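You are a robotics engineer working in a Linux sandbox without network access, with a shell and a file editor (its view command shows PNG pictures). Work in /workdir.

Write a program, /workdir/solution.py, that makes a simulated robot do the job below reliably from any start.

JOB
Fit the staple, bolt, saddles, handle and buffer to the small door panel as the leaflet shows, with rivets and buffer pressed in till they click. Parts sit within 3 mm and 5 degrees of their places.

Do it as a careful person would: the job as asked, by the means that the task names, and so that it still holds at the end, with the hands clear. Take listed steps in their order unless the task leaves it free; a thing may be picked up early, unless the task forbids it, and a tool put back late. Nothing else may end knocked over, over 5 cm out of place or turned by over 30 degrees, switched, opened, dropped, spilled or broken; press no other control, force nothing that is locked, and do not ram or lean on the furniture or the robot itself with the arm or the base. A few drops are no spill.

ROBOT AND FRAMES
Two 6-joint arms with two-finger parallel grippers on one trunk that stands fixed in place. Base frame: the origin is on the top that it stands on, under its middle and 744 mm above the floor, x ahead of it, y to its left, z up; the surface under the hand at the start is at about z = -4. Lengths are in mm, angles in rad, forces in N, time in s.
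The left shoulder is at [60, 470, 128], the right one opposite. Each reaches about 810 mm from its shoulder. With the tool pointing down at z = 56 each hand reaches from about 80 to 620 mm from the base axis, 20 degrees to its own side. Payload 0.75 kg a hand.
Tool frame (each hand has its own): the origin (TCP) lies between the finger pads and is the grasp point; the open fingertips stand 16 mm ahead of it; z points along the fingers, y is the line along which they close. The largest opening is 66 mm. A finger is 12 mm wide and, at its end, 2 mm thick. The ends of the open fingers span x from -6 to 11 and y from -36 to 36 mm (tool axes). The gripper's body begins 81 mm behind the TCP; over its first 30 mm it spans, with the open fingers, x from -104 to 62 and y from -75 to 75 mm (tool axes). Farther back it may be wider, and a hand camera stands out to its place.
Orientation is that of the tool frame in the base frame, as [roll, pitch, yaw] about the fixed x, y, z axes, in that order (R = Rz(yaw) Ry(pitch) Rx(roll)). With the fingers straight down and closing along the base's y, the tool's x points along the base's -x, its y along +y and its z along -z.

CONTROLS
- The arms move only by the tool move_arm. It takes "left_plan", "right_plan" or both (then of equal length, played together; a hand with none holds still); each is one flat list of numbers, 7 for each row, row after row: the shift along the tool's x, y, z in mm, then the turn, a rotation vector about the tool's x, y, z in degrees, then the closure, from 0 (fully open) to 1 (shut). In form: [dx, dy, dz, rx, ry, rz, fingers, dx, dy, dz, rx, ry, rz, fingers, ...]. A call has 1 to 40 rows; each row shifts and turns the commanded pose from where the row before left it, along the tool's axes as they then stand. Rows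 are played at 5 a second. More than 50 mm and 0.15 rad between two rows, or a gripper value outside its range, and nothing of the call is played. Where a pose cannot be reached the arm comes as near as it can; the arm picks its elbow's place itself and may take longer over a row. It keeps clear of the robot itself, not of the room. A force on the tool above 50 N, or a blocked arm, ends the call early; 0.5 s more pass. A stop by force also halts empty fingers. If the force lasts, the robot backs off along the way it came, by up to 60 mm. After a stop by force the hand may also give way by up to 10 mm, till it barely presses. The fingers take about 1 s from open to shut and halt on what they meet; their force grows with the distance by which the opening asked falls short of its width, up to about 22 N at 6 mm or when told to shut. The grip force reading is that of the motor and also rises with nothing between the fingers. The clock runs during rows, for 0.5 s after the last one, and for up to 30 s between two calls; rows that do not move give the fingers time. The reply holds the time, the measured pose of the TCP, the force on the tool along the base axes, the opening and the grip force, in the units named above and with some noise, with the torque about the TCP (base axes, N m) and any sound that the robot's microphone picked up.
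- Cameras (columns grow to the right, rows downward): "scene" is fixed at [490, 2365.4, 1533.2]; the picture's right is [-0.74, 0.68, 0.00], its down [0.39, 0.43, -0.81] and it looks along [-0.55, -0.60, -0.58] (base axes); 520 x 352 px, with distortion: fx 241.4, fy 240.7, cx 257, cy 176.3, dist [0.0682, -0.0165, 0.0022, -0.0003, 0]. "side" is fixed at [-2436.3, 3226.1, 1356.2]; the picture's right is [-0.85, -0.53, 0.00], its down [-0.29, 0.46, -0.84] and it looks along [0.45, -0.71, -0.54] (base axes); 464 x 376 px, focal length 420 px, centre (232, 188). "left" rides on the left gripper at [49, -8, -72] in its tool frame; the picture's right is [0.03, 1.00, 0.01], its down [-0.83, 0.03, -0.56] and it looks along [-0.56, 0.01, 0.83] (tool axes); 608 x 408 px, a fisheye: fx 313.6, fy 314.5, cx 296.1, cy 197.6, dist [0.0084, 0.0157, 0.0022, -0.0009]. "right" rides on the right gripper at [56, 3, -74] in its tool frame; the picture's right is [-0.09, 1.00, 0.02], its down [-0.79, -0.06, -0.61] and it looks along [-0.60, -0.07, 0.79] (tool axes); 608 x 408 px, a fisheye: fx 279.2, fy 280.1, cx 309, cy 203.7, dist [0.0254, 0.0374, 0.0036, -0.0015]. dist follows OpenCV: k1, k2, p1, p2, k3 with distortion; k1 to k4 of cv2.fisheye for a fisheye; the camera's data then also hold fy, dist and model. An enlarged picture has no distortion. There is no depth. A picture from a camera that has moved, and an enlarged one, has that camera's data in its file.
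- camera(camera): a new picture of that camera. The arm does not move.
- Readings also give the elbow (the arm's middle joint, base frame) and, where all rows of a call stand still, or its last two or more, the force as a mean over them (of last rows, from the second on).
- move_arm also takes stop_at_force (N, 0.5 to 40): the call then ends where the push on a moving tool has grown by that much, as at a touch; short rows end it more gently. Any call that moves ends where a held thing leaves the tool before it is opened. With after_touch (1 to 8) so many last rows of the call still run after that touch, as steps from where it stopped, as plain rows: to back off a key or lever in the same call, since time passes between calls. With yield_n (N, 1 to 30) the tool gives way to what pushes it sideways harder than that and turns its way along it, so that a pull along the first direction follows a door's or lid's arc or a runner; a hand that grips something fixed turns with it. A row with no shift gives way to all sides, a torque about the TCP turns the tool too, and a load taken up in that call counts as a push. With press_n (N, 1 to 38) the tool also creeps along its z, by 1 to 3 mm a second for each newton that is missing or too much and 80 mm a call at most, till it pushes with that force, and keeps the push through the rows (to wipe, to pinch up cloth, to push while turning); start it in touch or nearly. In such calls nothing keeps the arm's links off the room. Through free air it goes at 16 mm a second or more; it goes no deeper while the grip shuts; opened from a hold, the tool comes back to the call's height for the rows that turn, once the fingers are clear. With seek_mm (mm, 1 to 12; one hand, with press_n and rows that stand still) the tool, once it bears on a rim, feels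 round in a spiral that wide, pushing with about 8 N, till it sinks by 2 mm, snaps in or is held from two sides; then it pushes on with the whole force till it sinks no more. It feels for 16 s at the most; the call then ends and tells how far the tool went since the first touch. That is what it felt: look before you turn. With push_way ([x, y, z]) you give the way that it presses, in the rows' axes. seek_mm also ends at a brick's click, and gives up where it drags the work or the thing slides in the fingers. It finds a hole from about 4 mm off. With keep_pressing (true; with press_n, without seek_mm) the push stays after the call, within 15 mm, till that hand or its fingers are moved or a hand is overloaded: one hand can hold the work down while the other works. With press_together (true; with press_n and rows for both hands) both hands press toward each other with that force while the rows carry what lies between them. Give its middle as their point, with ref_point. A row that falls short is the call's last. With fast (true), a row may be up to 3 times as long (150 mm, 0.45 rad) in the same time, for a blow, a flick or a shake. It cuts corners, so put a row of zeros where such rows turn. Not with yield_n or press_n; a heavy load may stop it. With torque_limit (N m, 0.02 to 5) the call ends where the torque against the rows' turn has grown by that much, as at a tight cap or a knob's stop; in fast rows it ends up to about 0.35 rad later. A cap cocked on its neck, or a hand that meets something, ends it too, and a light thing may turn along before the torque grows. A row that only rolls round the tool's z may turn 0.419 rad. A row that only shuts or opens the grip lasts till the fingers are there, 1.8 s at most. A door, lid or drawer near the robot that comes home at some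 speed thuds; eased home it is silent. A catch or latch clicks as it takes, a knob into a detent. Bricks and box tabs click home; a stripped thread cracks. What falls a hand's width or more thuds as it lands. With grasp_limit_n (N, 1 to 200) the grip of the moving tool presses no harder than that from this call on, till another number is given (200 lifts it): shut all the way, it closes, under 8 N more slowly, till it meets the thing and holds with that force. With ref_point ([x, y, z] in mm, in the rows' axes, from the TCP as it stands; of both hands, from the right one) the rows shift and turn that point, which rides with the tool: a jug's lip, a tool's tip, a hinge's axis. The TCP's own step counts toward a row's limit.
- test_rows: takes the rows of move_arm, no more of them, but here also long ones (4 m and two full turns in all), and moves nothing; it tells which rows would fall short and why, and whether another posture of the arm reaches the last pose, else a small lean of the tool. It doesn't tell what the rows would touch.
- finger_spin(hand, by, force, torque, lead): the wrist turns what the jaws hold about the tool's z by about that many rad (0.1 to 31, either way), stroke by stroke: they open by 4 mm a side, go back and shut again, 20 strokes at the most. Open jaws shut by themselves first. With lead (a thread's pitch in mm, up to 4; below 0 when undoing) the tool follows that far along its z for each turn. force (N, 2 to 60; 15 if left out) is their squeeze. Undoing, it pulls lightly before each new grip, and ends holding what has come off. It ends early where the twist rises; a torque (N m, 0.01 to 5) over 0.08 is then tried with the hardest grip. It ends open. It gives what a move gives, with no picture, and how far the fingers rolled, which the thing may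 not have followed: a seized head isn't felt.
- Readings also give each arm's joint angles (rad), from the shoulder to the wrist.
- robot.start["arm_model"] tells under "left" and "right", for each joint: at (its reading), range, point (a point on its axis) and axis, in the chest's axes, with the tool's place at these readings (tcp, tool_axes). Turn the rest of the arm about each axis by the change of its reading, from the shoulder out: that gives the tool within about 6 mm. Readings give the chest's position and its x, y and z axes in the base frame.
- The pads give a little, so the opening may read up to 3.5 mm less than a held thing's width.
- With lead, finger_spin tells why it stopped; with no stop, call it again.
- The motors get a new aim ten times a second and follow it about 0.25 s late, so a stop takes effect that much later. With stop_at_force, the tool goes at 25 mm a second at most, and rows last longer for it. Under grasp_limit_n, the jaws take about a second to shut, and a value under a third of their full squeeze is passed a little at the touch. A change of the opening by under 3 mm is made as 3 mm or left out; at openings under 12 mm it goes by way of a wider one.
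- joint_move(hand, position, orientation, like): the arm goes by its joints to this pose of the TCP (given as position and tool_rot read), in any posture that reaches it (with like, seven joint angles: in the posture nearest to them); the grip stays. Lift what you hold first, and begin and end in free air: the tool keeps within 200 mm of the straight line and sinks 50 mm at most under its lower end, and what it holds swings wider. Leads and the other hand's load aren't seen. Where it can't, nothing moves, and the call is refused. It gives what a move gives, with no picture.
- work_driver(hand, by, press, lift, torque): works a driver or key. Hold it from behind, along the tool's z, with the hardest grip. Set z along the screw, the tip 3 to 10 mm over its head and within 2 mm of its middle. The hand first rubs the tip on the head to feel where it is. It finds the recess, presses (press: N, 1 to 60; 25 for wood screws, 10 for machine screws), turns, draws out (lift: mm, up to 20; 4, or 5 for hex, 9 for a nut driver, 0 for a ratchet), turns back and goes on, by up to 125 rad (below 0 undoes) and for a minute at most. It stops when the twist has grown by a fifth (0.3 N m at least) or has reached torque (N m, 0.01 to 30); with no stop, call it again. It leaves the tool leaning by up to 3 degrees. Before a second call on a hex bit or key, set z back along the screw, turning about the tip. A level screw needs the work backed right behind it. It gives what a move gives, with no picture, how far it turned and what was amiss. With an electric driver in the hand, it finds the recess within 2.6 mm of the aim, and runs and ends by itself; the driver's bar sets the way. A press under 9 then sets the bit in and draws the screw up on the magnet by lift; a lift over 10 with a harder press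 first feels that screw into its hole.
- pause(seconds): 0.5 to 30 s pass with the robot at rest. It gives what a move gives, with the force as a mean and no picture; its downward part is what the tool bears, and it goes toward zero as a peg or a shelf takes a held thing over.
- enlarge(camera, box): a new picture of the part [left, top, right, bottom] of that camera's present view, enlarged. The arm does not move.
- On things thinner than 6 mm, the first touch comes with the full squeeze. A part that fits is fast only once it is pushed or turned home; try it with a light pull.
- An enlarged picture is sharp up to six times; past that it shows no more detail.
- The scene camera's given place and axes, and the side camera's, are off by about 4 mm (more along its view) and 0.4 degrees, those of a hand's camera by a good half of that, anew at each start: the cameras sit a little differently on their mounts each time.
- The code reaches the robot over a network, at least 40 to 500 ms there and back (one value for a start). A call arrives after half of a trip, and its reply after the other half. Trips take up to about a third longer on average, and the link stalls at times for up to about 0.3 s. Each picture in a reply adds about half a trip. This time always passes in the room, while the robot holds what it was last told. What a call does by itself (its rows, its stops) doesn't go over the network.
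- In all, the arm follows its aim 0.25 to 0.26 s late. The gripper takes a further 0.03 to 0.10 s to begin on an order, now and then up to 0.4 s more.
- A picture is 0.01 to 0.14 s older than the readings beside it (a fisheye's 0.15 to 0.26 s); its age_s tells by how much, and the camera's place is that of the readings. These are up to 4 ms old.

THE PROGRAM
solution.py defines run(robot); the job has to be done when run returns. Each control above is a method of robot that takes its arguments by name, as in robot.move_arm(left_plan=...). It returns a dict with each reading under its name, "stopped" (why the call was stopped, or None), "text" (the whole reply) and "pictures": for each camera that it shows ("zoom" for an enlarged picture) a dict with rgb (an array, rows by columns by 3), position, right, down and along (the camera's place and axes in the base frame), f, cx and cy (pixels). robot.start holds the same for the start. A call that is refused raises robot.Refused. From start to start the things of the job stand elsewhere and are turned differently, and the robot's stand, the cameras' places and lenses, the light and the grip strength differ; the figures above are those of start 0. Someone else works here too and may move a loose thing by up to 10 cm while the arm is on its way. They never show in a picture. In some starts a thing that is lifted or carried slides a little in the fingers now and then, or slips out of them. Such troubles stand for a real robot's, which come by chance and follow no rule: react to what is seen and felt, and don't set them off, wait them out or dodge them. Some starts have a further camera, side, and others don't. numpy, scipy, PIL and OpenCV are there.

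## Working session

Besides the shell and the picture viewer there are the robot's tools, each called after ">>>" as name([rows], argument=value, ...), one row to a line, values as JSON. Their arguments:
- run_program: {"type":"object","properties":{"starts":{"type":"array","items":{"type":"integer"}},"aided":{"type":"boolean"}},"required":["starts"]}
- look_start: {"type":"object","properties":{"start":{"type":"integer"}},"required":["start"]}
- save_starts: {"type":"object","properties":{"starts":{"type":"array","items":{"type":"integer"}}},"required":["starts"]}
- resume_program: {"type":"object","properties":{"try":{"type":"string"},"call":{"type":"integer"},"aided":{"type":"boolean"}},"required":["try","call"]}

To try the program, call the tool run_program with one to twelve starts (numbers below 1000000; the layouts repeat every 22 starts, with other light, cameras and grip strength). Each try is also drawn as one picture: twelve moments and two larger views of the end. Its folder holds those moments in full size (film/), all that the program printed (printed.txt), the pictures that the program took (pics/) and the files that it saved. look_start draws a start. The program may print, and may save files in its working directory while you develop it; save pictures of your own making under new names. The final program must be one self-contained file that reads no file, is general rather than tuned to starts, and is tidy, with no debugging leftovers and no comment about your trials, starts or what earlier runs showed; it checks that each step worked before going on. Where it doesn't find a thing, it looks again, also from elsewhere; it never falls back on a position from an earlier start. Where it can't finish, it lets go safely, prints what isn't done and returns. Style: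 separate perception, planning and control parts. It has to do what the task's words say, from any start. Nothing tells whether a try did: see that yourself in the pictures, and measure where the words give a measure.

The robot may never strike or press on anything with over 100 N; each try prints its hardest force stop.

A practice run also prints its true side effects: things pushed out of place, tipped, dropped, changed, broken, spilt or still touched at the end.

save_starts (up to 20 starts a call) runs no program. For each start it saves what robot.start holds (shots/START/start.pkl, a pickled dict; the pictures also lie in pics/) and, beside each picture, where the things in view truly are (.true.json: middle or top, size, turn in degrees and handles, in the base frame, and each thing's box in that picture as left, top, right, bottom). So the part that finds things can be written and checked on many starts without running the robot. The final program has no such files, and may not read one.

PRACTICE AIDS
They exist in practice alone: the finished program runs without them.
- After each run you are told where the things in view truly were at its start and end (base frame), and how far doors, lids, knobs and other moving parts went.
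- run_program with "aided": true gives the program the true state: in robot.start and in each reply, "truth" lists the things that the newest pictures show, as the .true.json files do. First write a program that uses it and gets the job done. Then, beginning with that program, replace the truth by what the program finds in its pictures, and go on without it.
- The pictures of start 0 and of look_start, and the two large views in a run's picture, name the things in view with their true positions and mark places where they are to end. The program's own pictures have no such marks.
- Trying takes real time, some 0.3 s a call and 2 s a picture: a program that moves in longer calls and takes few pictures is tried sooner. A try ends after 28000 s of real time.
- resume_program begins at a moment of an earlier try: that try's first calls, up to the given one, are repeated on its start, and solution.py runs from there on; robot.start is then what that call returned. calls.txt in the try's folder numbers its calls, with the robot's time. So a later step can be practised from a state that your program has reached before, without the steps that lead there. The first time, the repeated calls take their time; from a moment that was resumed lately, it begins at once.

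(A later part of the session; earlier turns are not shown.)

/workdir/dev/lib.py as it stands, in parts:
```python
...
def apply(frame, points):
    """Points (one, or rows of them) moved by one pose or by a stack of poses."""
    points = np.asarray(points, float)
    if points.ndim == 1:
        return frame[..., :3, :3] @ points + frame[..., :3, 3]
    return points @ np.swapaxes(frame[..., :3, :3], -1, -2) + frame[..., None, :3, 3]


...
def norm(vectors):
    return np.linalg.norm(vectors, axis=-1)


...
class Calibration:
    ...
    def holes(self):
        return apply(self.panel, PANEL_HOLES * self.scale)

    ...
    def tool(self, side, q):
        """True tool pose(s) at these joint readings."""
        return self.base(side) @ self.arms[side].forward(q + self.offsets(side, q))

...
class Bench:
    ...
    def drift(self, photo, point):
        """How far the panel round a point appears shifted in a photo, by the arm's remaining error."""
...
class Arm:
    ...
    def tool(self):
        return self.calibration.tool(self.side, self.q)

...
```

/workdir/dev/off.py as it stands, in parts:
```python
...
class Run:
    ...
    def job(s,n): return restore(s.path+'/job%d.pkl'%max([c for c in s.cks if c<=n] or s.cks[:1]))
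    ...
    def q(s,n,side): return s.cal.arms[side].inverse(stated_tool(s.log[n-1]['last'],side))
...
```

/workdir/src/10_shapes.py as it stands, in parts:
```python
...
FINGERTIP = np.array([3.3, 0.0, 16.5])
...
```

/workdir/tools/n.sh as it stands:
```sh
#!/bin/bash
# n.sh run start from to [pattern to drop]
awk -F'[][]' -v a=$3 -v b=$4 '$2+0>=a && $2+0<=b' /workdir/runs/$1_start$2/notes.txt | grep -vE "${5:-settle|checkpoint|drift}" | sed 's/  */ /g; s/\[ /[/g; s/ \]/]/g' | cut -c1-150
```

View /tmp/m.jpg

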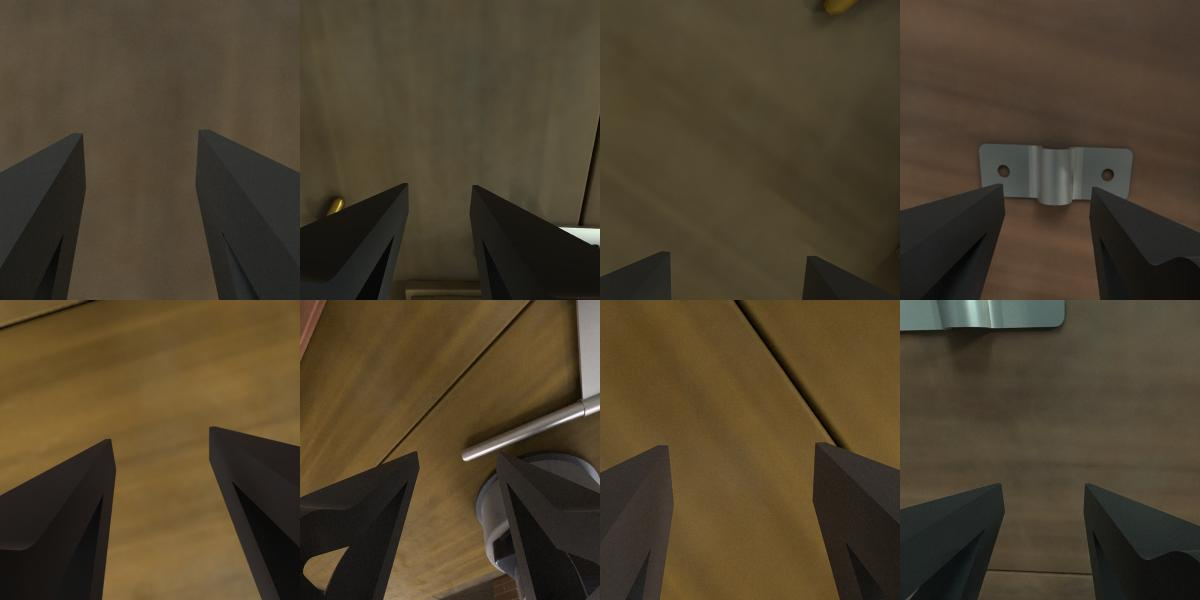

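```bash
cd /workdir; for k in 1 2 3 4 5 6 7 8 9 10 11; do echo $k $(grep ' press ' runs/024_start$k/notes.txt | awk '{printf "%s/%d%s ", $3,$4,($NF==0?"!":"")}'); done; cat > /tmp/a.py <<'E'
import sys; sys.path.insert(0,'/workdir/dev')
from off import *
for k,n in ((4,517),(5,468),(1,719),(8,437)):
    R=Run(24,k); B=R.job(n).bench; side=list(R.log[n-1]['args'])[0][:-5]; m=max(e['n'] for e in R.Z if e['n']<n)
    tip=apply(R.cal.tool(side,R.q(n,side)),FINGERTIP); h=B.holes[norm(B.holes-tip).argmin()]; d=B.drift(R[m],h)
    print(k,side,'hole',norm(B.holes-tip).argmin(),'drift',d,R.q(n,side))
    for i in [m+5,m+7,n-5,n-1,n]:
        T=R.cal.tool(side,R.q(i,side)); r=R.log[i-1]['reply']; print('   ',i,(apply(T,FINGERTIP)-d-h)@T[:3,:3],r.get(side+'_mean force'))
E
python3 /tmp/a.py;  tools/n.sh 024 7 40 260 'settle|checkpoint|drift|rivet|staple|saddle|overv|snap|press|buff|handle' | awk -F'[][]' '$2<85 || $2>161'
```

```text
1 20/6 20/7 20/9 25/12 20/11 25/9 75/46! 5/9 40/17
2 10/9 5/7
3 10/10 5/9 10/6 5/6 10/8 10/12
4 5/3 5/5 5/5 95/44! 5/5 5/10 80/44! 85/47! 45/25
5 10/8 70/43! 85/44! 85/47! 5/4 5/3 15/5 15/3 25/20
6 20/7 25/9 50/21 25/6 40/17 45/19
7 15/11 10/10 30/13 25/10 20/10 25/12
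8 35/23 35/22 80/43! 15/11 85/44! 50/29 25/15 45/24 35/19 20/15 40/24
9 10/8 5/10 5/9 85/43! 80/44! 65/43! 5/7 75/43! 40/23
10 25/15 10/11 40/21 15/12 10/7 5/6
11 50/26 50/26 65/29 50/27 10/1!
4 left hole 7 drift [ 0.56 -0.87  0.18] [ 1.11  0.33  1.77 -0.19  0.99  1.19]
    502 [-1.15  0.08 -6.84] [0.15, -0.24, 15.12]
    504 [-1.06  0.08 -6.85] [-0.23, -0.34, 16.41]
    512 [-0.48  0.23 -7.07] [0.87, -1.13, 31.42]
    516 [-0.2   0.34 -7.02] [1.33, -2.07, 40.71]
    517 [-0.19  0.34 -6.92] [-0.1, -0.97, 47.43]
5 right hole 3 drift [ 1.24  0.74 -0.23] [ 1.04  0.61  1.3  -0.1   1.1  -0.04]
    453 [-1.34 -0.59 -7.67] [0.36, 0.51, 9.76]
    455 [-0.61 -0.03 -7.77] [0.72, 0.44, 15.69]
    463 [ 0.28 -0.17 -8.3 ] [-0.6, -1.87, 38.02]
    467 [ 0.7  -0.24 -8.19] [0.79, -0.58, 38.73]
    468 [ 0.87 -0.34 -8.22] [0.3, -1.54, 47.4]
1 left hole 6 drift [0.68 0.88 0.21] [0.88 0.64 1.24 0.03 1.4  0.35]
    705 [ 0.34 -0.69 -7.17] [-4.4, 4.16, 9.77]
    707 [ 0.23 -0.82 -7.14] [-3.25, 3.57, 13.9]
    714 [-0.35 -0.91 -6.92] [-3.08, 3.5, 31.37]
    718 [-1.04 -0.98 -6.72] [-2.23, 2.83, 42.47]
    719 [-1.2  -1.02 -6.64] [-0.88, 1.92, 46.11]
8 right hole 2 drift [-0.44  0.03  0.26] [ 1.01  0.75  1.01 -0.    1.12 -0.04]
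    419 [ -0.27   1.31 -12.56] [2.24, 3.71, -0.9]
    421 [-1.08 -1.23 -9.15] [0.58, 0.53, 0.91]
    432 [ 0.1  -0.83 -7.01] [1.88, 0.99, 32.93]
    436 [ 0.29 -0.56 -6.79] [3.01, 2.36, 39.69]
    437 [ 0.09 -0.53 -6.73] [2.17, 1.27, 43.06]
[56] suspect bolt [413.73 298.71 -1.13] 0.73 ('bolt', (0.62), (1.0), False_)
[64] suspect bolt [413.1 297.44 0.99] 0.72 ('bolt', (0.73), (1.0), False_)
[80] examined bolt [411.14 297.74 3.13] tilt 3 gap 0.6 0.66 0.91
[162] SETBACK no bolt that can be gripped is in sight
[166] suspect bolt [412.3 298.88 -0.29] 0.7 ('bolt', (0.6), (1.0), False_)
[167] suspect bolt [315.76 110.72 29.81] 0.29 ('bolt', (0.41), (1.0), False_)
[171] examined bolt [410.93 297.49 2.76] tilt 3 gap 0.6 0.67 0.92
[171] SETBACK no bolt that can be gripped is in sight
[174] suspect bolt [410.96 297.18 1.4] 0.78 ('bolt', (0.67), (1.0), False_)
[178] examined bolt [411.09 297.67 2.47] tilt 3 gap 0.3 0.68 0.93
[178] SETBACK no bolt that can be gripped is in sight
[181] suspect bolt [410.89 297.2 1.61] 0.78 ('bolt', (0.68), (1.0), False_)
[185] examined bolt [411.11 297.72 2.89] tilt 3 gap 0.5 0.67 0.92
[185] SETBACK no bolt that can be gripped is in sight
[188] suspect bolt [410.94 297.51 1.37] 0.78 ('bolt', (0.68), (1.0), False_)
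[192] examined bolt [411.41 297.91 3.] tilt 3 gap 0.4 0.68 0.93
[192] move bolt 3 left False 7.4 [411.4 297.9 2.6] grip 27 to [91.84 21.17 0.23]
[194] pick moved [-0.07 0.05 0.16] 0.9 0.76 0.96 0.68
[197] at grip [-0.32 0.2 0.6] [0.27, -0.48, 0.85]
[198] shut 27.5 28.0 [-1.12 0.78 -0.67]
[201] held [-0.44 -0.35 1.57 -0.86 0.73 0.62] 0.75 27.5
[205] move bolt 3 right True 0.8 [120. 0. 0.19] grip 26 to [344.37 -71.09 28.12]
[208] pick moved [2.38 2.7 0.08] 4.0 0.77 0.98 0.68
[211] at grip [0.13 0.44 1.29] [0.16, 0.03, 1.11]
[212] shut 27.5 28.0 [-0.34 0.21 0.75]
[214] !! None stopped in row 3 (right hand): the held thing left the tool; the commanded pose is now the measured one
[214] SETBACK the right arm stopped in row 3 (right hand): the held thing left the tool; the commanded pose is now the measured one
[218] suspect bolt [246.03 -11.71 22.24] 0.43 ('bolt', (0.54), (0.91), False_)
[222] examined bolt [213.16 -21.48 61.43] tilt 85 gap 26.1 0.48 0.16
[225] suspect bolt [121.27 0.68 0.56] 0.72 ('bolt', (0.68), (1.0), True_)
[225] move bolt 3 right True 0.8 [121.05 0.79 0.35] grip 8 to [344.37 -71.09 28.12]
[227] SETBACK the bolt is no longer where it was
[230] suspect bolt [95.65 -76.53 -1.52] 0.73 ('bolt', (0.65), (1.0), False_)
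[231] suspect bolt [28.28 -61.13 1.87] 0.54 ('bolt', (0.53), (0.82), False_)
[232] suspect bolt [237.69 -41.52 45.25] 0.35 None
[236] examined bolt [95.9 -76.39 1.51] tilt 4 gap -0.7 0.74 0.99
[236] move bolt 3 right True 0.8 [95.88 -76.41 2.25] grip 24 to [344.37 -71.09 28.12]
[238] pick moved [-0.18 0.08 -0.16] 0.7 0.79 1.0 0.74
[241] at grip [-0.03 -0.1 0.1] [-0.18, -0.41, 1.17]
[242] shut 27.5 28.0 [-0.25 -0.33 -0.41]
[246] held [0.04 -0.14 0.98 2.59 0.08 -0.04] 0.53 27.5
[250] down [1.03 1.46 0.59] -2 19.6 [0.09, -0.27, 5.71]
[254] seated bolt [-1.68 1.45 1.21 0. -0.26 0.07] 2.84 0.55 0.8
[256] pick moved [-0.23 0.39 0.47] 0.8 0.73 0.87 0.83
[259] at grip [-0.28 0.3 0.07] [-0.17, 0.41, 1.66]
[260] shut 13.3 14.4 [0.15 0.12 0.07]
```

```bash
cd /workdir && wc -l src/*.py && cat src/00_head.py src/10_shapes.py
```

```text
   170 src/00_head.py
   260 src/10_shapes.py
   267 src/20_camera.py
   211 src/30_recognition.py
   235 src/40_bench.py
   249 src/50_planning.py
   136 src/60_control.py
   410 src/70_job.py
  1938 total
"""Fits the staple, bolt, saddles, handle, rivets and buffer to the small door panel.

Both arms are first calibrated against the panel's holes. Then the bench is surveyed and the parts
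are fitted in the leaflet's order; each one is measured in the hand before it is set down and is
looked at again afterwards. Lengths are in mm, angles in rad, poses are 4 x 4 matrices.
"""
import copy
import itertools
from dataclasses import dataclass
from functools import cached_property

import cv2
import numpy as np
from scipy import ndimage
from scipy.optimize import least_squares
from scipy.spatial import ConvexHull
from scipy.spatial.transform import Rotation

SIDES = ("right", "left")
DEG = np.pi / 180
UP = np.array([0.0, 0.0, 1.0])


class Setback(Exception):
    """A step did not work out; it may be tried again after a new look."""


# ======================================================================================
# Geometry
# ======================================================================================

def turn(axis, angle):
    """Rotation(s) about the x, y or z axis (0, 1, 2)."""
    angle = np.asarray(angle, float)
    i, j = (axis + 1) % 3, (axis + 2) % 3
    out = np.zeros(angle.shape + (3, 3))
    out[..., axis, axis] = 1
    out[..., i, i] = out[..., j, j] = np.cos(angle)
    out[..., j, i] = np.sin(angle)
    out[..., i, j] = -np.sin(angle)
    return out


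def pose(rotation=None, position=(0, 0, 0)):
    rotation = np.eye(3) if rotation is None else rotation
    position = np.asarray(position, float)
    out = np.zeros(np.broadcast_shapes(rotation.shape[:-2], position.shape[:-1]) + (4, 4))
    out[..., :3, :3], out[..., :3, 3], out[..., 3, 3] = rotation, position, 1
    return out


def invert(frame):
    back = np.swapaxes(frame[..., :3, :3], -1, -2)
    return pose(back, -(back @ frame[..., :3, 3:])[..., 0])


def apply(frame, points):
    """Points (one, or rows of them) moved by one pose or by a stack of poses."""
    points = np.asarray(points, float)
    if points.ndim == 1:
        return frame[..., :3, :3] @ points + frame[..., :3, 3]
    return points @ np.swapaxes(frame[..., :3, :3], -1, -2) + frame[..., None, :3, 3]


def shifted(frame, offset):
    return pose(frame[..., :3, :3], frame[..., :3, 3] + offset)


def from_twist(twist):
    """Pose from a shift and a rotation vector."""
    return pose(Rotation.from_rotvec(twist[3:]).as_matrix(), twist[:3])


def to_twist(frame):
    return np.concatenate([frame[..., :3, 3], Rotation.from_matrix(frame[..., :3, :3]).as_rotvec()], -1)


def nudged(frame, twist, pivot):
    """The pose after a shift and a turn about a pivot, both given in the outer frame."""
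    return shifted(from_twist(twist) @ shifted(frame, -pivot), pivot)


def norm(vectors):
    return np.linalg.norm(vectors, axis=-1)


def unit(vectors):
    vectors = np.asarray(vectors, float)
    return vectors / np.maximum(norm(vectors), 1e-9)[..., None]


def angle_between(a, b):
    return np.arccos(np.clip((unit(a) * unit(b)).sum(-1), -1, 1))


def swing(a, b):
    """Rotation vector of the shortest turn that takes direction a to direction b."""
    return unit(np.cross(a, b)) * angle_between(a, b)


def grid(*axes):
    """All combinations of the given values, one array for each."""
    return [values.ravel() for values in np.meshgrid(*axes, indexing="ij")]


class Kinematics:
    """One six-joint arm with a spherical wrist, elbow up and wrist bent forward."""

    def __init__(self, start, side):
        model = start["arm_model"][side]
        points = np.array(model["point"])
        upper = points[3] - points[1]
        self.sign = np.sign(model["axis"][0][2])
        self.shoulder = points[1] + np.round(start["chest position"])
        self.upper, self.fore = norm(upper), norm(points[5] - points[3])
        self.hand = norm(model["tcp"] - points[5])
        ahead = turn(2, self.sign * model["at"][0])[:, 0]
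        self.crank = np.arctan2(upper @ ahead, upper[2]) - model["at"][1]
        limits = np.delete(model["range"], 2, axis=0)
        self.low = np.maximum(limits[:, 0] + 0.08, [-9, -9, self.crank + 0.3, -2.3, 0.3, -9])
        self.high = np.minimum(limits[:, 1] - 0.08, [9, 9, 2.85, 2.3, 2.05, 9])

    def frames(self, q):
        """Elbow, wrist, the six joint axes and the tool's pose."""
        q = np.moveaxis(np.asarray(q, float), -1, 0)
        waist = turn(2, self.sign * q[0])
        fore = waist @ turn(1, q[1] + q[2])
        rolled = fore @ turn(2, self.sign * q[3])
        tool = rolled @ turn(1, q[4]) @ turn(2, self.sign * q[5])
        elbow = self.shoulder + self.upper * (waist @ turn(1, q[1] + self.crank))[..., 2]
        wrist = elbow + self.fore * fore[..., 2]
        axes = np.stack([self.sign * waist[..., 2], waist[..., 1], waist[..., 1],
                         self.sign * fore[..., 2], rolled[..., 1], self.sign * tool[..., 2]], -2)
        return elbow, wrist, axes, pose(tool, wrist + self.hand * tool[..., 2])

    def forward(self, q):
        return self.frames(q)[3]

    def inverse(self, tool):
        """Joint angles for tool poses; a pose out of reach gives a stretched arm."""
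        x, y, z = np.moveaxis(tool[..., :3, 3] - self.hand * tool[..., :3, 2] - self.shoulder, -1, 0)
        cosine = (x * x + y * y + z * z - self.upper ** 2 - self.fore ** 2) / (2 * self.upper * self.fore)
        bend, heading = np.arccos(np.clip(cosine, -1, 1)), np.arctan2(y, x)
        lean = (np.arctan2(np.hypot(x, y), z)
                - np.arctan2(self.fore * np.sin(bend), self.upper + self.fore * np.cos(bend)))
        m = np.swapaxes(turn(2, heading) @ turn(1, lean + bend), -1, -2) @ tool[..., :3, :3]
        return np.stack([self.sign * heading, lean - self.crank, bend + self.crank,
                         self.sign * np.arctan2(m[..., 1, 2], m[..., 0, 2]),
                         np.arccos(np.clip(m[..., 2, 2], -1, 1)),
                         self.sign * np.arctan2(m[..., 2, 1], -m[..., 2, 0])], -1)

    def slack(self, q):
        """Distance to the nearest joint limit or singular posture; below 0 when beyond it."""
        return np.minimum(q - self.low, self.high - q).min(-1)

    def jacobian(self, q, point):
        """Shift of a point on the tool and turn of the tool, for each joint."""
        elbow, wrist, axes, _ = self.frames(q)
        origins = np.array([self.shoulder, self.shoulder, elbow, wrist, wrist, wrist])
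        return np.hstack([np.cross(axes, point - origins), axes]).T

    def gravity(self, q):
        """Torque of the arm's own weight on each joint, in N m."""
        elbow, wrist, _, tool = self.frames(q)
        links = ((2, 7.7, self.shoulder + 0.65 * (elbow - self.shoulder)),
                 (3, 12.5, (elbow + wrist) / 2), (6, 9.5, wrist + 120 * tool[:3, 2]))
        torque = np.zeros(6)
        for joints, weight, centre in links:
            torque[:joints] -= weight * self.jacobian(q, centre)[2, :joints] / 1000
        return torque
# ======================================================================================
# The things of the job, at size factor 1, and the hand. Shapes are lists of convex pieces.
# ======================================================================================

def ring(radius, z=0.0):
    angle = np.arange(24) * 15 * DEG
    return np.column_stack([radius * np.cos(angle), radius * np.sin(angle), np.full(24, z)])


def lathe(*profile):
    return np.vstack([ring(radius, z) for radius, z in profile])


def rounded(x0, x1, y0, y1, z, corner):
    centres = [(x1 - corner, y1 - corner), (x0 + corner, y1 - corner),
               (x0 + corner, y0 + corner), (x1 - corner, y0 + corner)]
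    return np.vstack([ring(corner, z)[np.arange(6 * k, 6 * k + 7, 2) % 24] + [x, y, 0]
                      for k, (x, y) in enumerate(centres)])


def block(xs, ys, zs):
    return np.column_stack(grid(xs, ys, zs)).astype(float)


def chain(sections):
    return [np.vstack(pair) for pair in zip(sections, sections[1:])]


def mirrored(pieces):
    return pieces + [piece * [-1, 1, 1] for piece in pieces]


# Panel frame: on its top face, in the middle of the left saddle, x along the bolt.
PANEL_HOLES = np.array([[36, -52, 0], [84, -52, 0], [0, 23, 0], [0, -23, 0], [111, 23, 0], [111, -23, 0],
                        [-83, 19, 0], [-83, -89, 0], [107, -105, 0]], float)
PANEL_PIPS = np.vstack([block((24.3, 95.7), -52, 0), block((39, 81), (-66.7, -37.3), 0),
                        block((0, 111), (-35.7, 35.7), 0), block((-13.7, 13.7, 97.3, 124.7), (-21, 21), 0),
                        block(-83, (-101.7, 31.7), 0), block((-96.7, -69.3), (-87, 17), 0)])
# Loops round its three screws, and short stretches of its edges.
PANEL_MARKS = ([ring(3.2) + [140, y, 0] for y in (-120, -45, 50)]
               + [block((x, x + 3), y, 0) for x in range(-145, 155, 29) for y in (-135, 65)]
               + [block(x, (y, y + 3), 0) for x in (-155, 158) for y in range(-125, 60, 29)])
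PANEL_MIDDLE = np.array([6.0, -35.0, 0.0])
PANEL_TOP = 30.0
PANEL_IN_JIG = ([block((-155, 158), (-135, 65), (-30, 0)), block((-170, 163), (-151, 81), (-30, -22))]
                + [block(xs, (-146, 76), (-30, -8)) for xs in ((-166, -112), (95, 163))])

# Tool frame: the middle of the fingertips' edge, and the sections of a shut finger.
FINGERTIP = np.array([3.3, 0.0, 16.5])
FINGER = [block((-1.7, 8.3), (0, 1.5), 16.5), block((-23.5, 19.5), (5, 23.5), -35),
          block((-30, 28.5), (6, 25), -50), block((-28, 25), (6, 25), -60)]


def studded(*spans):
    """Points all over a box, under 20 mm apart."""
    return block(*(np.linspace(low, high, int((high - low) / 20) + 2) for low, high in spans))


# The gripper's rail, its two cameras and the wrist.
HAND = np.vstack([studded((-20, 19), (-75, 75), (-98, -70)), studded((44, 63), (-19, 19), (-95, -70)),
                  studded((-112, -40), (-24, 24), (-135, -88)), lathe(*((35, z) for z in range(-225, -110, 22)))[::3]])


def finger_points(narrowest, widest):
    """Points on the fingers at all openings between two widths."""
    cuts = []
    for depth in (0, 4, 9, 16, 25, 36, 51, 66):
        xs = np.linspace(-1.7 - 0.42 * depth, 8.3 + max(0.215 * depth, 0.6 * depth - 20), 3 + min(depth // 9, 3))
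        ys = np.linspace(narrowest / 2 + 0.1 * depth, widest / 2 + min(1.5 + 0.43 * depth, 25), 3)
        cuts.append(block(xs, np.append(ys, -ys), FINGERTIP[2] - depth))
    return np.vstack(cuts)


def hand_pieces(width):
    fingers = [(piece + [0, width / 2, 0]) * [1, sign, 1] for piece in chain(FINGER) for sign in (-1, 1)]
    return fingers, [HAND[ConvexHull(HAND).vertices]]


@dataclass(eq=False)
class Grip:
    """One way to hold a part: the tool's pose in the part's frame. Not every grip can seat it."""
    tool: np.ndarray
    width: float
    opening: float
    cost: float
    seats: bool

    @cached_property
    def fingers(self):
        return finger_points(self.width + 5, self.opening)

    def fits(self, width):
        """Whether shut fingers read as if they held the part in this way; their pads give."""
        return max(self.width - 5, 0.2 * self.width) < width < self.width + 2


def grips(point, depth, headings, leans, width, openings, cost=0.0, seats=True, rolls=(0,)):
    """Grips on a lying part, with a point of it between the fingers at some depth behind their tips."""
    return [(np.array(point), depth, turn(2, heading * DEG) @ turn(1, np.pi - lean * DEG) @ turn(0, roll * DEG),
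             width, opening, cost + 8 / opening + abs(roll) / 8, seats)
            for heading, lean, roll, opening in itertools.product(headings, leans, rolls, openings)]


def awkward_grips(head, head_width, middle, length, depth):
    """Grips that get a pin out of a corner: askew on its head, or end to end."""
    leans = np.arange(-45, 46, 15)
    found = grips((0, 0, head), depth, (0, 180), leans, head_width, (12, 7), 0.5, False)
    found += grips((0, 0, head), depth, (-14, 14, 166, 194), leans, head_width, (10,), 4, False)
    for skew in (-15, 0, 15):
        found += grips((0, -skew / 7.5, middle), depth - 0.5, (90 + skew, 270 + skew), leans[1:-1], length, (7,),
                       6 + abs(skew) / 10, False)
    return found


class Kind:
    """A kind of part at the size that it has here.

    Its outline is made by solids, by sheets (thin plates of which only the nearer face shows)
    and by the rims of holes. Sheets and rims are given by their top loop. The entry is the height
    over its seat at which a part begins to be guided into it. Pins (rivets and the buffer) lie on
    their side, are gripped with the fingertips on the table and are let go while they stand proud.
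    Upsets are the other faces that it may rest on, and the spare grips take it up from those.
    """
    PLATE = 2.0

    def __init__(self, name, colour, scale, holds, solids, sheets=(), rims=(), turns=2, lean=0.0, entry=2.2,
                 upsets=(), spare=()):
        self.name, self.colour, self.scale, self.turns, self.entry = name, colour, scale, turns, scale * entry
        self.solids, self.sheets, self.rims = ([scale * piece for piece in group] for group in (solids, sheets, rims))
        self.pieces = [np.vstack([top, top - self.PLATE * scale * UP]) for top in self.sheets] + self.solids
        self.points = np.vstack(self.pieces + self.rims)
        self.middle = (self.points.min(0) + self.points.max(0)) / 2
        self.radius = norm(self.points - self.middle).max()
        self.symmetries = pose(turn(2, np.arange(turns) * 2 * np.pi / turns))
        self.is_pin = lean > 0
        self.proud = self.is_pin * self.entry / 4
        self.lying = turn(1, lean * DEG)
        self.faces = [self.lying] + [turn(axis, angle * DEG) for axis, angle in upsets]
        self.grips = [Grip(pose(self.lying.T @ rotation, scale * point) @ pose(None, depth * UP - FINGERTIP),
                           scale * width, scale * width + opening, *rest)
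                      for point, depth, rotation, width, opening, *rest in [*holds, *spare]]
        for grip in self.grips[:len(holds) * self.is_pin]:
            tips = apply(self.resting(self.lying, np.zeros(3)) @ grip.tool, grip.fingers)
            grip.tool = shifted(grip.tool, -tips[:, 2].min() * self.lying[2])

    @cached_property
    def probes(self):
        return np.vstack([studded(*zip(piece.min(0), piece.max(0))) for piece in self.pieces])

    @cached_property
    def seated(self):
        """What shows of the part when it is in its seat."""
        return Kind(self.name, self.colour, self.scale, [], [self.solids[0] / self.scale]) if self.is_pin else self

    def aligned(self, frame, reference):
        """Of the poses that look like this one, the nearest to a reference."""
        between = frame[:3, :3].T @ reference[:3, :3]
        angle = np.arctan2(between[1, 0] - between[0, 1], between[0, 0] + between[1, 1])
        notch = 2 * np.pi / self.turns
        return frame @ pose(turn(2, angle if self.is_pin else notch * round(angle / notch)))

    def rolled_level(self, frame):
        """The same pose; a pin's is rolled about its axis till its y axis is level."""
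        return frame @ pose(turn(2, self.is_pin * np.arctan2(-frame[2, 1], -frame[2, 0])))

    def distance(self, frame, reference):
        """How far any point of the part is from where it would be in a reference pose."""
        return norm(apply(self.aligned(frame, reference), self.points) - apply(reference, self.points)).max()

    def resting(self, rotation, spot):
        """Pose(s) of the part with these rotations, its middle over a spot on a level surface."""
        lowest = (self.points @ rotation[..., 2, :, None]).min((-1, -2))
        return pose(rotation, spot - rotation @ self.middle * [1, 1, 0] - lowest[..., None] * UP)


def catalogue(scale):
    """The kinds of parts by name. A pin's origin is under its head, the bolt's on its axis."""
    leans, all_round = np.arange(-40, 41, 10), np.arange(0, 360, 20)
    quarter, half = np.linspace(0, np.pi / 2, 5), np.linspace(0, np.pi, 13)
    along_x = turn(1, np.pi / 2).T

    eye = np.vstack([block((-1.5, 1.5), (-11, 11), 2)]
                    + [block((-1.5, 1.5), 11 * np.cos(a), 15 + 11 * np.sin(a)) for a in half])
    staple = Kind("staple", "steel", scale,
                  grips((0, 0, 15), 8, (90, 270), leans, 3, (16,)) + grips((0, 0, 14), 6, (0, 180), leans, 22, (12,), 1.5),
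                  [eye], [rounded(-33, 33, -12, 12, 2, 5)], mirrored([ring(2.8, 2) + [24, 0, 0]]),
                  upsets=((0, 94), (1, 143)),
                  spare=(grips((0, 0, 16), 5, (90, 270), (-85, -60, 60, 85), 3, (16,), 3, False)
                         + grips((0, 0, 3), 4, (0, 180), all_round, 24, (12,), 4, False)))

    arch = [[(7.7, 0), (9.2, 2)], [(5.7, 3), (7.7, 4)]] + [[(r * np.cos(a), 6.1 + r * np.sin(a)) for r in (5.7, 7.7)]
                                                           for a in quarter]
    saddle = Kind("saddle", "steel", scale, grips((0, 0, 5.5), 2.3, (90, 270), (-20, -10, 0, 10, 20), 15.4, (12,)),
                  mirrored(chain([np.vstack([block(x, (-11, 11), z) for x, z in cut]) for cut in arch])),
                  mirrored([np.maximum(rounded(0, 33, -11, 11, 2, 3), [8.5, -11, 0])]),
                  mirrored([ring(2.8, 2) + [23, 0, 0]]), entry=8, upsets=((0, 90), (1, 159)),
                  spare=(grips((0, 0, 9), 2, (90, 270), (-65, -50, 50, 65), 15.4, (12,), 3, False)
                         + grips((0, 0, 6), 4, (0, 180), all_round, 22, (12,), 4, False)))

    tube = ([ring(4.4, 2) + [37, 0, 0]] + [(ring(4.4) + [11, 0, 0]) @ turn(1, a) + [26, 0, 20] for a in quarter]
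            + [ring(4.4) @ along_x + [0, 0, 31]])
    foot = np.vstack([rounded(29, 64, -11, 11, z, 5) for z in (0, 2)])
    handle = Kind("handle", "black", scale, grips((0, 0, 31), 9, (0, 180), leans, 8.8, (16,)),
                  mirrored([foot, lathe((7, 2), (4.4, 6)) + [37, 0, 0]] + chain(tube)),
                  rims=mirrored([ring(2.8, 2) + [54, 0, 0]]), upsets=((0, 103),),
                  spare=(grips((0, 0, 31), 2.5, (0, 180), (0,), 8.8, (8,), 4, False, (-100, -85, 85, 100))
                         + [grip for x in (-37, 37)
                            for grip in grips((x, 0, 13), 3, (90, 270), (-75, -62, -55, 55, 62, 75), 8.8, (9,), 3, False)]))

    hasp = np.vstack([block((-15, 15), (-5, -71), 0.8), block((-10, 10), -81, 0.8)])
    slot = np.vstack([ring(2.75, 0.8) - [0, 41, 0], block((-2.75, 2.75), -65.4, 0.8)])
    bolt = Kind("bolt", "steel", scale,
                [grip for y in (-15, -23, -31) for grip in grips((0, y, 0), 3.7, (90, 270), leans, 30, (14, 8), -y / 8 - 1.8)]
                + [grip for x in (-27, 27) for grip in grips((x, 0, 0), 4.5, (0, 180), leans, 10, (14,), 4)],
                [lathe((4.4, -94.7), (5, -94.1), (5, 104.7), (4.4, 105.3)) @ along_x,
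                 lathe((6.2, -16), (6.2, 16)) @ along_x, block((-10, 10), (-81, -79), (-6.3, -1.2))],
                [hasp], [slot], turns=1, entry=21)

    rivet = Kind("rivet", "brass", scale,
                 grips((0, 0, 1.75), 3.3, (0,), (-39, -34, -29, -24), 11, (12, 7))
                 + grips((0, 0, -10), 3.2, (0, 180), (0,), 5, (7,), 4, False, (-20, 0, 20))
                 + awkward_grips(1.75, 11, -6.1, 21.8, 4.3),
                 [lathe((5.5, 0), (5.5, 3.5), (4.2, 4.8)), lathe((2.5, 0), (2.5, -15), (1.1, -17))],
                 turns=36, lean=78.6, entry=17, upsets=((1, 180),),
                 spare=grips((0, 0, -7), 3, (0, 180), all_round, 5, (10,), 8, False))
    buffer = Kind("buffer", "red", scale,
                  grips((0, 0, 6), 5, (0,), (-40, -35), 18, (12, 7)) + awkward_grips(5, 18, 2, 22, 5),
                  [lathe((9, 0), (9, 10), (7, 13)), lathe((3.5, 0), (3.5, -7.45), (2.2, -9))],
                  turns=36, lean=90, entry=9, upsets=((1, 180), (1, 53)),
                  spare=grips((0, 0, 4), 3, (0, 180), all_round, 18, (10,), 8, False))
    return {kind.name: kind for kind in (staple, saddle, handle, bolt, rivet, buffer)}


def furniture(scale):
    """The rivet rack and the bolt's stand, which are screwed to the bench."""
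    holes = np.vstack([block((-60, -30, 0, 30), (-16, 16), 16), block((-73, 73), (-25, 25), 16)])
    rack = Kind("rack", "wood", scale, [], [block((-78, 78), (-30, 30), (0, 16))],
                rims=[ring(2.8) + hole for hole in holes] + [ring(3.8) + [62, 0, 16]])
    cleats = mirrored([block((37, 58), (30, 42), (0, 16))]) + [block((-16, 16), (-37.5, -29.5), (0, 16))]
    stand = Kind("stand", "wood", scale, [], [block((-65, 65), (-54, 54), (0, 6))] + cleats,
                 rims=[ring(3) + screw for screw in block((-60, 60), (-49, 49), 6)] + [cleat[1::2] for cleat in cleats])
    return rack, stand


@dataclass(eq=False)
class Seat:
    """The place of one part, in the panel's frame."""
    name: str
    position: tuple
    yaw: float = 0.0


def rivet_seats(*holes):
    return [Seat("rivet", PANEL_HOLES[hole] + Kind.PLATE * UP) for hole in holes]


STEPS = ([Seat("staple", (60, -52, 0))], rivet_seats(0, 1), [Seat("bolt", (60, 0, 6.2))],
         [Seat("saddle", (x, 0, 0), np.pi / 2) for x in (0, 111)], rivet_seats(2, 3, 4, 5),
         [Seat("handle", (-83, -35, 0), np.pi / 2)], rivet_seats(6, 7), [Seat("buffer", PANEL_HOLES[8])])
SEATS = [seat for step in STEPS for seat in step]
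```

```bash
cd /workdir && cat src/50_planning.py
```

```text
# ======================================================================================
# Planning
# ======================================================================================

HOVER = 40.0


@dataclass
class Move:
    """One carry of a part: to its seat, or to a spot from which it can be gripped anew."""
    part: Sighting
    side: str
    grip: Grip
    target: np.ndarray
    final: bool
    cost: float


def other(side):
    return SIDES[1 - SIDES.index(side)]


def distance_to_link(points, first, last):
    """Distance of rows of points from the line between two joints."""
    link, points = (last - first)[..., None, :], points - first[..., None, :]
    share = np.clip((points * link).sum(-1) / (link * link).sum(-1), 0, 1)
    return norm(points - share[..., None] * link).min(-1)


class Planner:
    """Chooses grips, viewpoints and paths. Without a bench it only knows to stay high."""

    def __init__(self, calibration, bench=None, without=None):
        self.calibration, self.bench = calibration, bench
        self.relief = bench.relief(without) if bench else Relief(
            40, [block((x, 850), (-700, 700), 1.4 * (x - 380)) for x in range(400, 700, 10)])

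    def parked(self, side):
        sign = self.calibration.arms[side].sign
        return self.calibration.arms[side].inverse(pose(turn(2, sign * np.pi / 2) @ turn(1, np.pi - 0.4),
                                                        [300, -sign * 390, 230]))

    def body_gaps(self, side, q, load=None):
        """How far the hand's body and the arm stay above things, and how far from walls and the robot."""
        arm = self.calibration.arms[side]
        elbow, wrist, _, tool = arm.frames(q + self.calibration.offsets(side, q))
        points = apply(self.calibration.tool(side, q), HAND)
        forearm = wrist[:, None] + np.linspace(0, 0.7, 8)[:, None] * (elbow - wrist)[:, None] - 65 * UP
        above = self.relief.clearance(np.concatenate([points, forearm], 1), 10)
        outer = HAND[norm(HAND[:, :2]) > 55][::2]
        outer = apply(tool, outer if load is None else np.vstack([outer, load]))
        gaps = [distance_to_link(outer, elbow, wrist) - 36, distance_to_link(outer, arm.shoulder, elbow) - 60,
                290 - (arm.sign * outer[..., 1]).max(-1)]
        if self.bench:
            corner = arm.shoulder + 300 * (turn(2, arm.sign * q[:, 0]) @ turn(1, q[:, 1]))[..., 2]
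            gaps += [self.bench.wall_gap(points).min(-1), self.bench.wall_gap(corner) - 25]
        return above, np.min(gaps, 0)

    def costs(self, side, tools, fingers, leeway=0.0):
        """How awkward tool poses are, when they are approached from above; infinite if impossible."""
        arm = self.calibration.arms[side]
        q, over = self.calibration.joints(side, np.array([tools, shifted(tools, HOVER * UP)]))
        slack = np.minimum(arm.slack(q), arm.slack(over))
        costs = np.full(len(tools), np.inf)
        able = np.nonzero((slack > 0.02 - leeway / 40) & (abs(q - over).max(1) < 0.6) & (tools[:, 2, 2] < -0.4))[0]
        if len(able):
            above, beside = self.body_gaps(side, q[able])
            tips = apply(tools[able], fingers)
            clear = (above > 5 - 2 * leeway) & (beside > -2 * leeway) & (self.relief.clearance(tips, 1) > -1.2 - leeway)
            watcher = self.calibration.tool(other(side), self.parked(other(side))) @ self.calibration.mount(other(side))
            screens = angle_between(tools[able, :3, 2], tips[:, 0] - watcher[:3, 3]) < 45 * DEG
            costs[able] = np.where(clear, 0, np.inf) + (
                1.5 * (self.relief.clearance(tips, 4) < -1.2) + 3 * np.exp(-abs(above) / 12) + np.exp(-abs(beside) / 10)
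                + 2 * np.exp(-slack[able] / 0.15) + 3 * (1 + tools[able, 2, 2])
                + 4 * (screens & self.bench.on_panel(tips[:, 0])))
        return costs

    def hold_costs(self, holds, frames, leeway=0.0):
        """Cost of holding a part in each pose (rows) with each pair of hand and grip (columns)."""
        return np.transpose([grip.cost / 2 + self.costs(side, frames @ grip.tool, grip.fingers, leeway)
                             for side, grip in holds])

    def stopovers(self, kind, attitude, count):
        """Poses in which a part could be set down free on the table."""
        x, y, yaw = grid(np.arange(100, 541, 20), np.arange(-460, 461, 20), np.arange(0, 360, 15) * DEG)
        spots = np.column_stack([x, y, np.full(len(x), self.bench.level)])
        order = np.random.default_rng(0).permutation(len(x))[:15 * count]
        frames = kind.resting(turn(2, yaw[order]) @ attitude, spots[order])
        points = np.concatenate([apply(frames, kind.probes), spots[order, None] + lathe((12, 0), (26, 0))], 1)
        free = self.relief.height(points, 10).max(1) < self.bench.level + 1
        free &= abs(points[:, :, None, :2] - self.bench.shoulders[:, :2]).max(-1).min((1, 2)) > 140
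        return frames[free & (points[..., 0].min(1) > 20)][:count]

    def next_move(self, part, seat, failed, detour, leeway):
        """The first carry of the cheapest way to a seat, straight or by a detour. Failed grips count against it."""
        kind = part.kind
        holds = list(itertools.product(SIDES, kind.grips))
        taking = self.hold_costs(holds, part.pose[None], leeway)[0] + [2 * failed.count(hold) for hold in holds]
        keep = [k for k, (_, grip) in enumerate(holds) if grip.seats or k in np.argsort(taking)[:8]]
        holds, taking = [holds[k] for k in keep], taking[keep]
        targets = shifted(self.bench.seat_pose(seat), kind.proud * UP) @ kind.symmetries
        leaving = np.where([grip.seats for _, grip in holds], self.hold_costs(holds, targets, leeway), np.inf)
        if detour and np.isfinite(taking.min()):
            stops = self.stopovers(kind, kind.lying, 400)
            holding, onward = self.hold_costs(holds, stops), leaving
            for _ in range(3):
                onward = np.vstack([leaving, holding + 4 + (holding + onward.min(0)).min(1, keepdims=True)])
            targets, leaving = np.vstack([targets, stops]), onward
        total = taking + leaving
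        target, hold = np.unravel_index(total.argmin(), total.shape)
        moves = [Move(part, *holds[hold], targets[target], target < kind.turns, total.min())]
        if detour and not np.isfinite(total.min()):
            moves += [self.laying(part, side, grip, invert(grip.tool), cost + 30)
                      for (side, grip), cost in zip(holds, taking) if np.isfinite(cost)]
        return min(moves, key=lambda move: move.cost)

    def laying(self, part, side, grip, held, cost=0.0):
        """A carry that lets a part go, as it sits in the hand, as nearly on its usual face as can be."""
        kind, pointing = part.kind, held[2, :3]
        flat = min(kind.lying @ kind.symmetries[:, :3, :3], key=lambda attitude: attitude[2] @ pointing)
        best = Move(part, side, grip, part.pose, False, np.inf)
        for tilt in np.linspace(0, swing(flat @ pointing, -UP), 12):
            stops = self.stopovers(kind, Rotation.from_rotvec(tilt).as_matrix() @ flat, 150)
            sunk = self.bench.level - apply(stops @ invert(held), grip.fingers)[..., 2].min(initial=self.bench.level)
            stops = shifted(stops, sunk * UP)
            costs = (self.costs(side, stops @ invert(held), grip.fingers) + cost + 30 * norm(tilt) + sunk
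                     + norm(stops[:, :3, 3] - part.middle) / 100)
            if costs.min(initial=np.inf) < best.cost:
                best = Move(part, side, grip, stops[costs.argmin()], False, costs.min())
        return best

    def pressing(self, point, busy):
        """The hand and the tool pose that put the shut fingertips on a point."""
        yaw, lean = grid(np.arange(0, 360, 15) * DEG, np.array([0, -10, 10]) * DEG)
        rotations = turn(2, yaw) @ turn(1, np.pi - lean)
        tools = pose(rotations, point - rotations @ FINGERTIP)
        costs = np.array([self.costs(side, tools, finger_points(0, 4)) + (side != busy)
                          + abs(self.calibration.joints(side, tools)[:, 5]) / 10 for side in SIDES])
        if not np.isfinite(costs.min()):
            raise Setback("there is no room to press")
        side, best = np.unravel_index(costs.argmin(), costs.shape)
        return SIDES[side], tools[best]

    def viewpoints(self, side, targets, distance, yaw, pitch, roll=0.0):
        """Joint angles that aim the camera at targets, and which of them are free."""
        rotation = turn(2, yaw) @ turn(1, np.pi - pitch) @ turn(0, roll)
        sight = self.calibration.mount(side)[:3, 3] + distance * turn(1, -0.3)[:, 2]
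        tools = pose(rotation, targets - rotation @ sight)
        q = self.calibration.joints(side, tools)
        above, beside = self.body_gaps(side, q)
        above = np.minimum(above, self.relief.clearance(apply(tools, finger_points(0, 66)[::5]), 10))
        return q, (self.calibration.arms[side].slack(q) > 0.05) & (above > 35) & (beside > 10)

    def viewpoint(self, side, target, distance, *wanted):
        """The free view of a target that is nearest to a wanted yaw, pitch and roll (degrees), if any."""
        angles = grid(np.arange(-180, 180, 15), np.arange(-30, 61, 10), np.arange(-30, 31, 15))
        q, free = self.viewpoints(side, target, distance, *(DEG * angle for angle in angles))
        off = abs((np.transpose(angles) - wanted + 180) % 360 - 180) @ [0.4, 1, 1]
        return q[free][off[free].argmin()] if free.any() else None

    def two_views(self, target, distance):
        """A hand and two of its postures that show a target from above and from some 30 degrees aside."""
        angles = grid(np.arange(-180, 180, 20) * DEG, np.arange(-45, 46, 15) * DEG, np.arange(-30, 31, 15) * DEG)
        choices = []
        for side in SIDES:
            q, free = self.viewpoints(side, target, distance, *angles)
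            eyes = apply(self.calibration.tool(side, q), self.calibration.mount(side)[:3, 3])
            q, rays = q[free], eyes[free] - target
            hidden = self.relief.hides(target + ring(8, 2)[::3], eyes[free, None]).mean(1)
            costs = (4 * angle_between(rays, UP)[:, None] + 6 * abs(angle_between(rays[:, None], rays) - 32 * DEG)
                     + 0.5 * abs(q[:, None] - q).sum(2) + 2 * hidden + 2 * hidden[:, None] + 0.3 * abs(q[:, 3]))
            if len(q) > 1:
                choices.append((costs.min(), side, q[list(np.unravel_index(costs.argmin(), costs.shape))]))
        return min(choices, key=lambda choice: choice[0], default=(0, None, []))[1:]

    def route(self, side, start, goal, width, load=None):
        """Joint waypoints to a goal, as low as is safe for the hand and the points of its load."""
        arm, chance = self.calibration.arms[side], np.random.default_rng(0)
        carried = finger_points(width, width)[::2]
        carried = carried if load is None else np.vstack([carried, load])

        def raised(q, height):
            lifted = arm.inverse(shifted(arm.forward(q), height * UP))
            return np.append(np.clip(lifted, arm.low, arm.high)[:3], q[3:])

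        def detour():
            aside = chance.normal([0, -0.4, 0, 0, 0, 0], [0.5, 0.3, 0.3, 0.4, 0.3, 0.2])
            vias = np.clip(start + np.sort(chance.random((2, 6)), 0) * (goal - start) + aside, arm.low, arm.high)
            return [raised(start, chance.uniform(15, 70)), *vias, raised(goal, chance.uniform(15, 70)), goal]

        def margin(path):
            q = np.vstack([np.linspace(a, b, int(abs(a - b).max() / 0.03) + 2) for a, b in zip([start] + path, path)])
            above, beside = self.body_gaps(side, q, load)
            above = np.minimum(above, self.relief.clearance(apply(self.calibration.tool(side, q), carried), 10))
            steps = np.arange(len(q))
            needed = np.minimum(np.minimum(above[0] + steps, above[-1] + steps[::-1]) - 4, 20)
            return min((above - needed).min(), beside.min() - min(beside[0], beside[-1], 4) + 4)

        paths = [[goal]] + [[raised(start, height), raised(goal, height), goal] for height in (30, 70, 130)]
        paths += sorted((detour() for _ in range(250)), key=lambda path: norm(np.diff(path, axis=0)).sum())
        margins = []
        for path in paths:
            margins.append(margin(path))
            if margins[-1] >= 0:
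                break
        if max(margins) < -14:
            raise Setback("no clear path was found")
        return paths[np.argmax(margins)]


class Lookout:
    """Chooses overviews so that the places that matter most, and were seen least, come into view."""

    def __init__(self, planner):
        self.planner, bench = planner, planner.bench
        cells = block(np.arange(-50, 631, 20), np.arange(-560, 561, 20), bench.level)
        cells[:, 2] = planner.relief.height(cells, 1)
        self.cells = cells[(cells[:, 2] < bench.level + 40) & (bench.wall_gap(cells) > 0)] + 2 * UP
        self.interest = np.exp(-(norm((self.cells[:, :2] - [290, -40]) / [290, 520])) ** 4)
        x, y, yaw, pitch = grid(np.arange(60, 541, 96), np.arange(-450, 451, 100), np.arange(0, 360, 45), (-12, 12))
        targets = np.column_stack([x, y, np.full(len(x), bench.level)])
        self.views, sights = [], []
        for side in SIDES:
            sample = next(photo for photo in bench.overviews if photo.side == side)
            q, free = planner.viewpoints(side, targets, 320, yaw * DEG, pitch * DEG)
            self.views += [(side, joints) for joints in q[free]]
            sights += [self.sight(sample, tool) for tool in planner.calibration.tool(side, q[free])]
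        self.sights = np.array(sights)

    def sight(self, photo, tool):
        """How well (0 to 1) such a photo would show each cell, if taken from this tool pose."""
        eye = apply(tool @ invert(photo.tool), photo.eye)
        shown = photo.shows(apply(photo.tool @ invert(tool), self.cells + ring(14)[::8, None])).all(0)
        steep = np.clip(4 * unit(eye - self.cells)[:, 2] - 2.4, 0, 1) * (norm(eye - self.cells) < 480)
        return steep * (shown & ~self.planner.relief.hides(self.cells, eye))

    def note(self, photo):
        self.interest *= 1 - 0.9 * self.sight(photo, photo.tool)

    def attend(self, point, radius, weight):
        """Makes the cells round a point matter as much as so many unseen ones."""
        bell = np.exp(-(norm(self.cells[:, :2] - point[:2]) / radius) ** 2)
        self.interest += weight * bell / max(bell.sum(), 1.0)

    def next_view(self, side, q):
        effort = [abs(joints - q).max() if other == side else 8 for other, joints in self.views]
        best = np.argmax(self.sights @ self.interest / np.add(effort, 8))
        self.sights[best] = 0
        return self.views[best]
```

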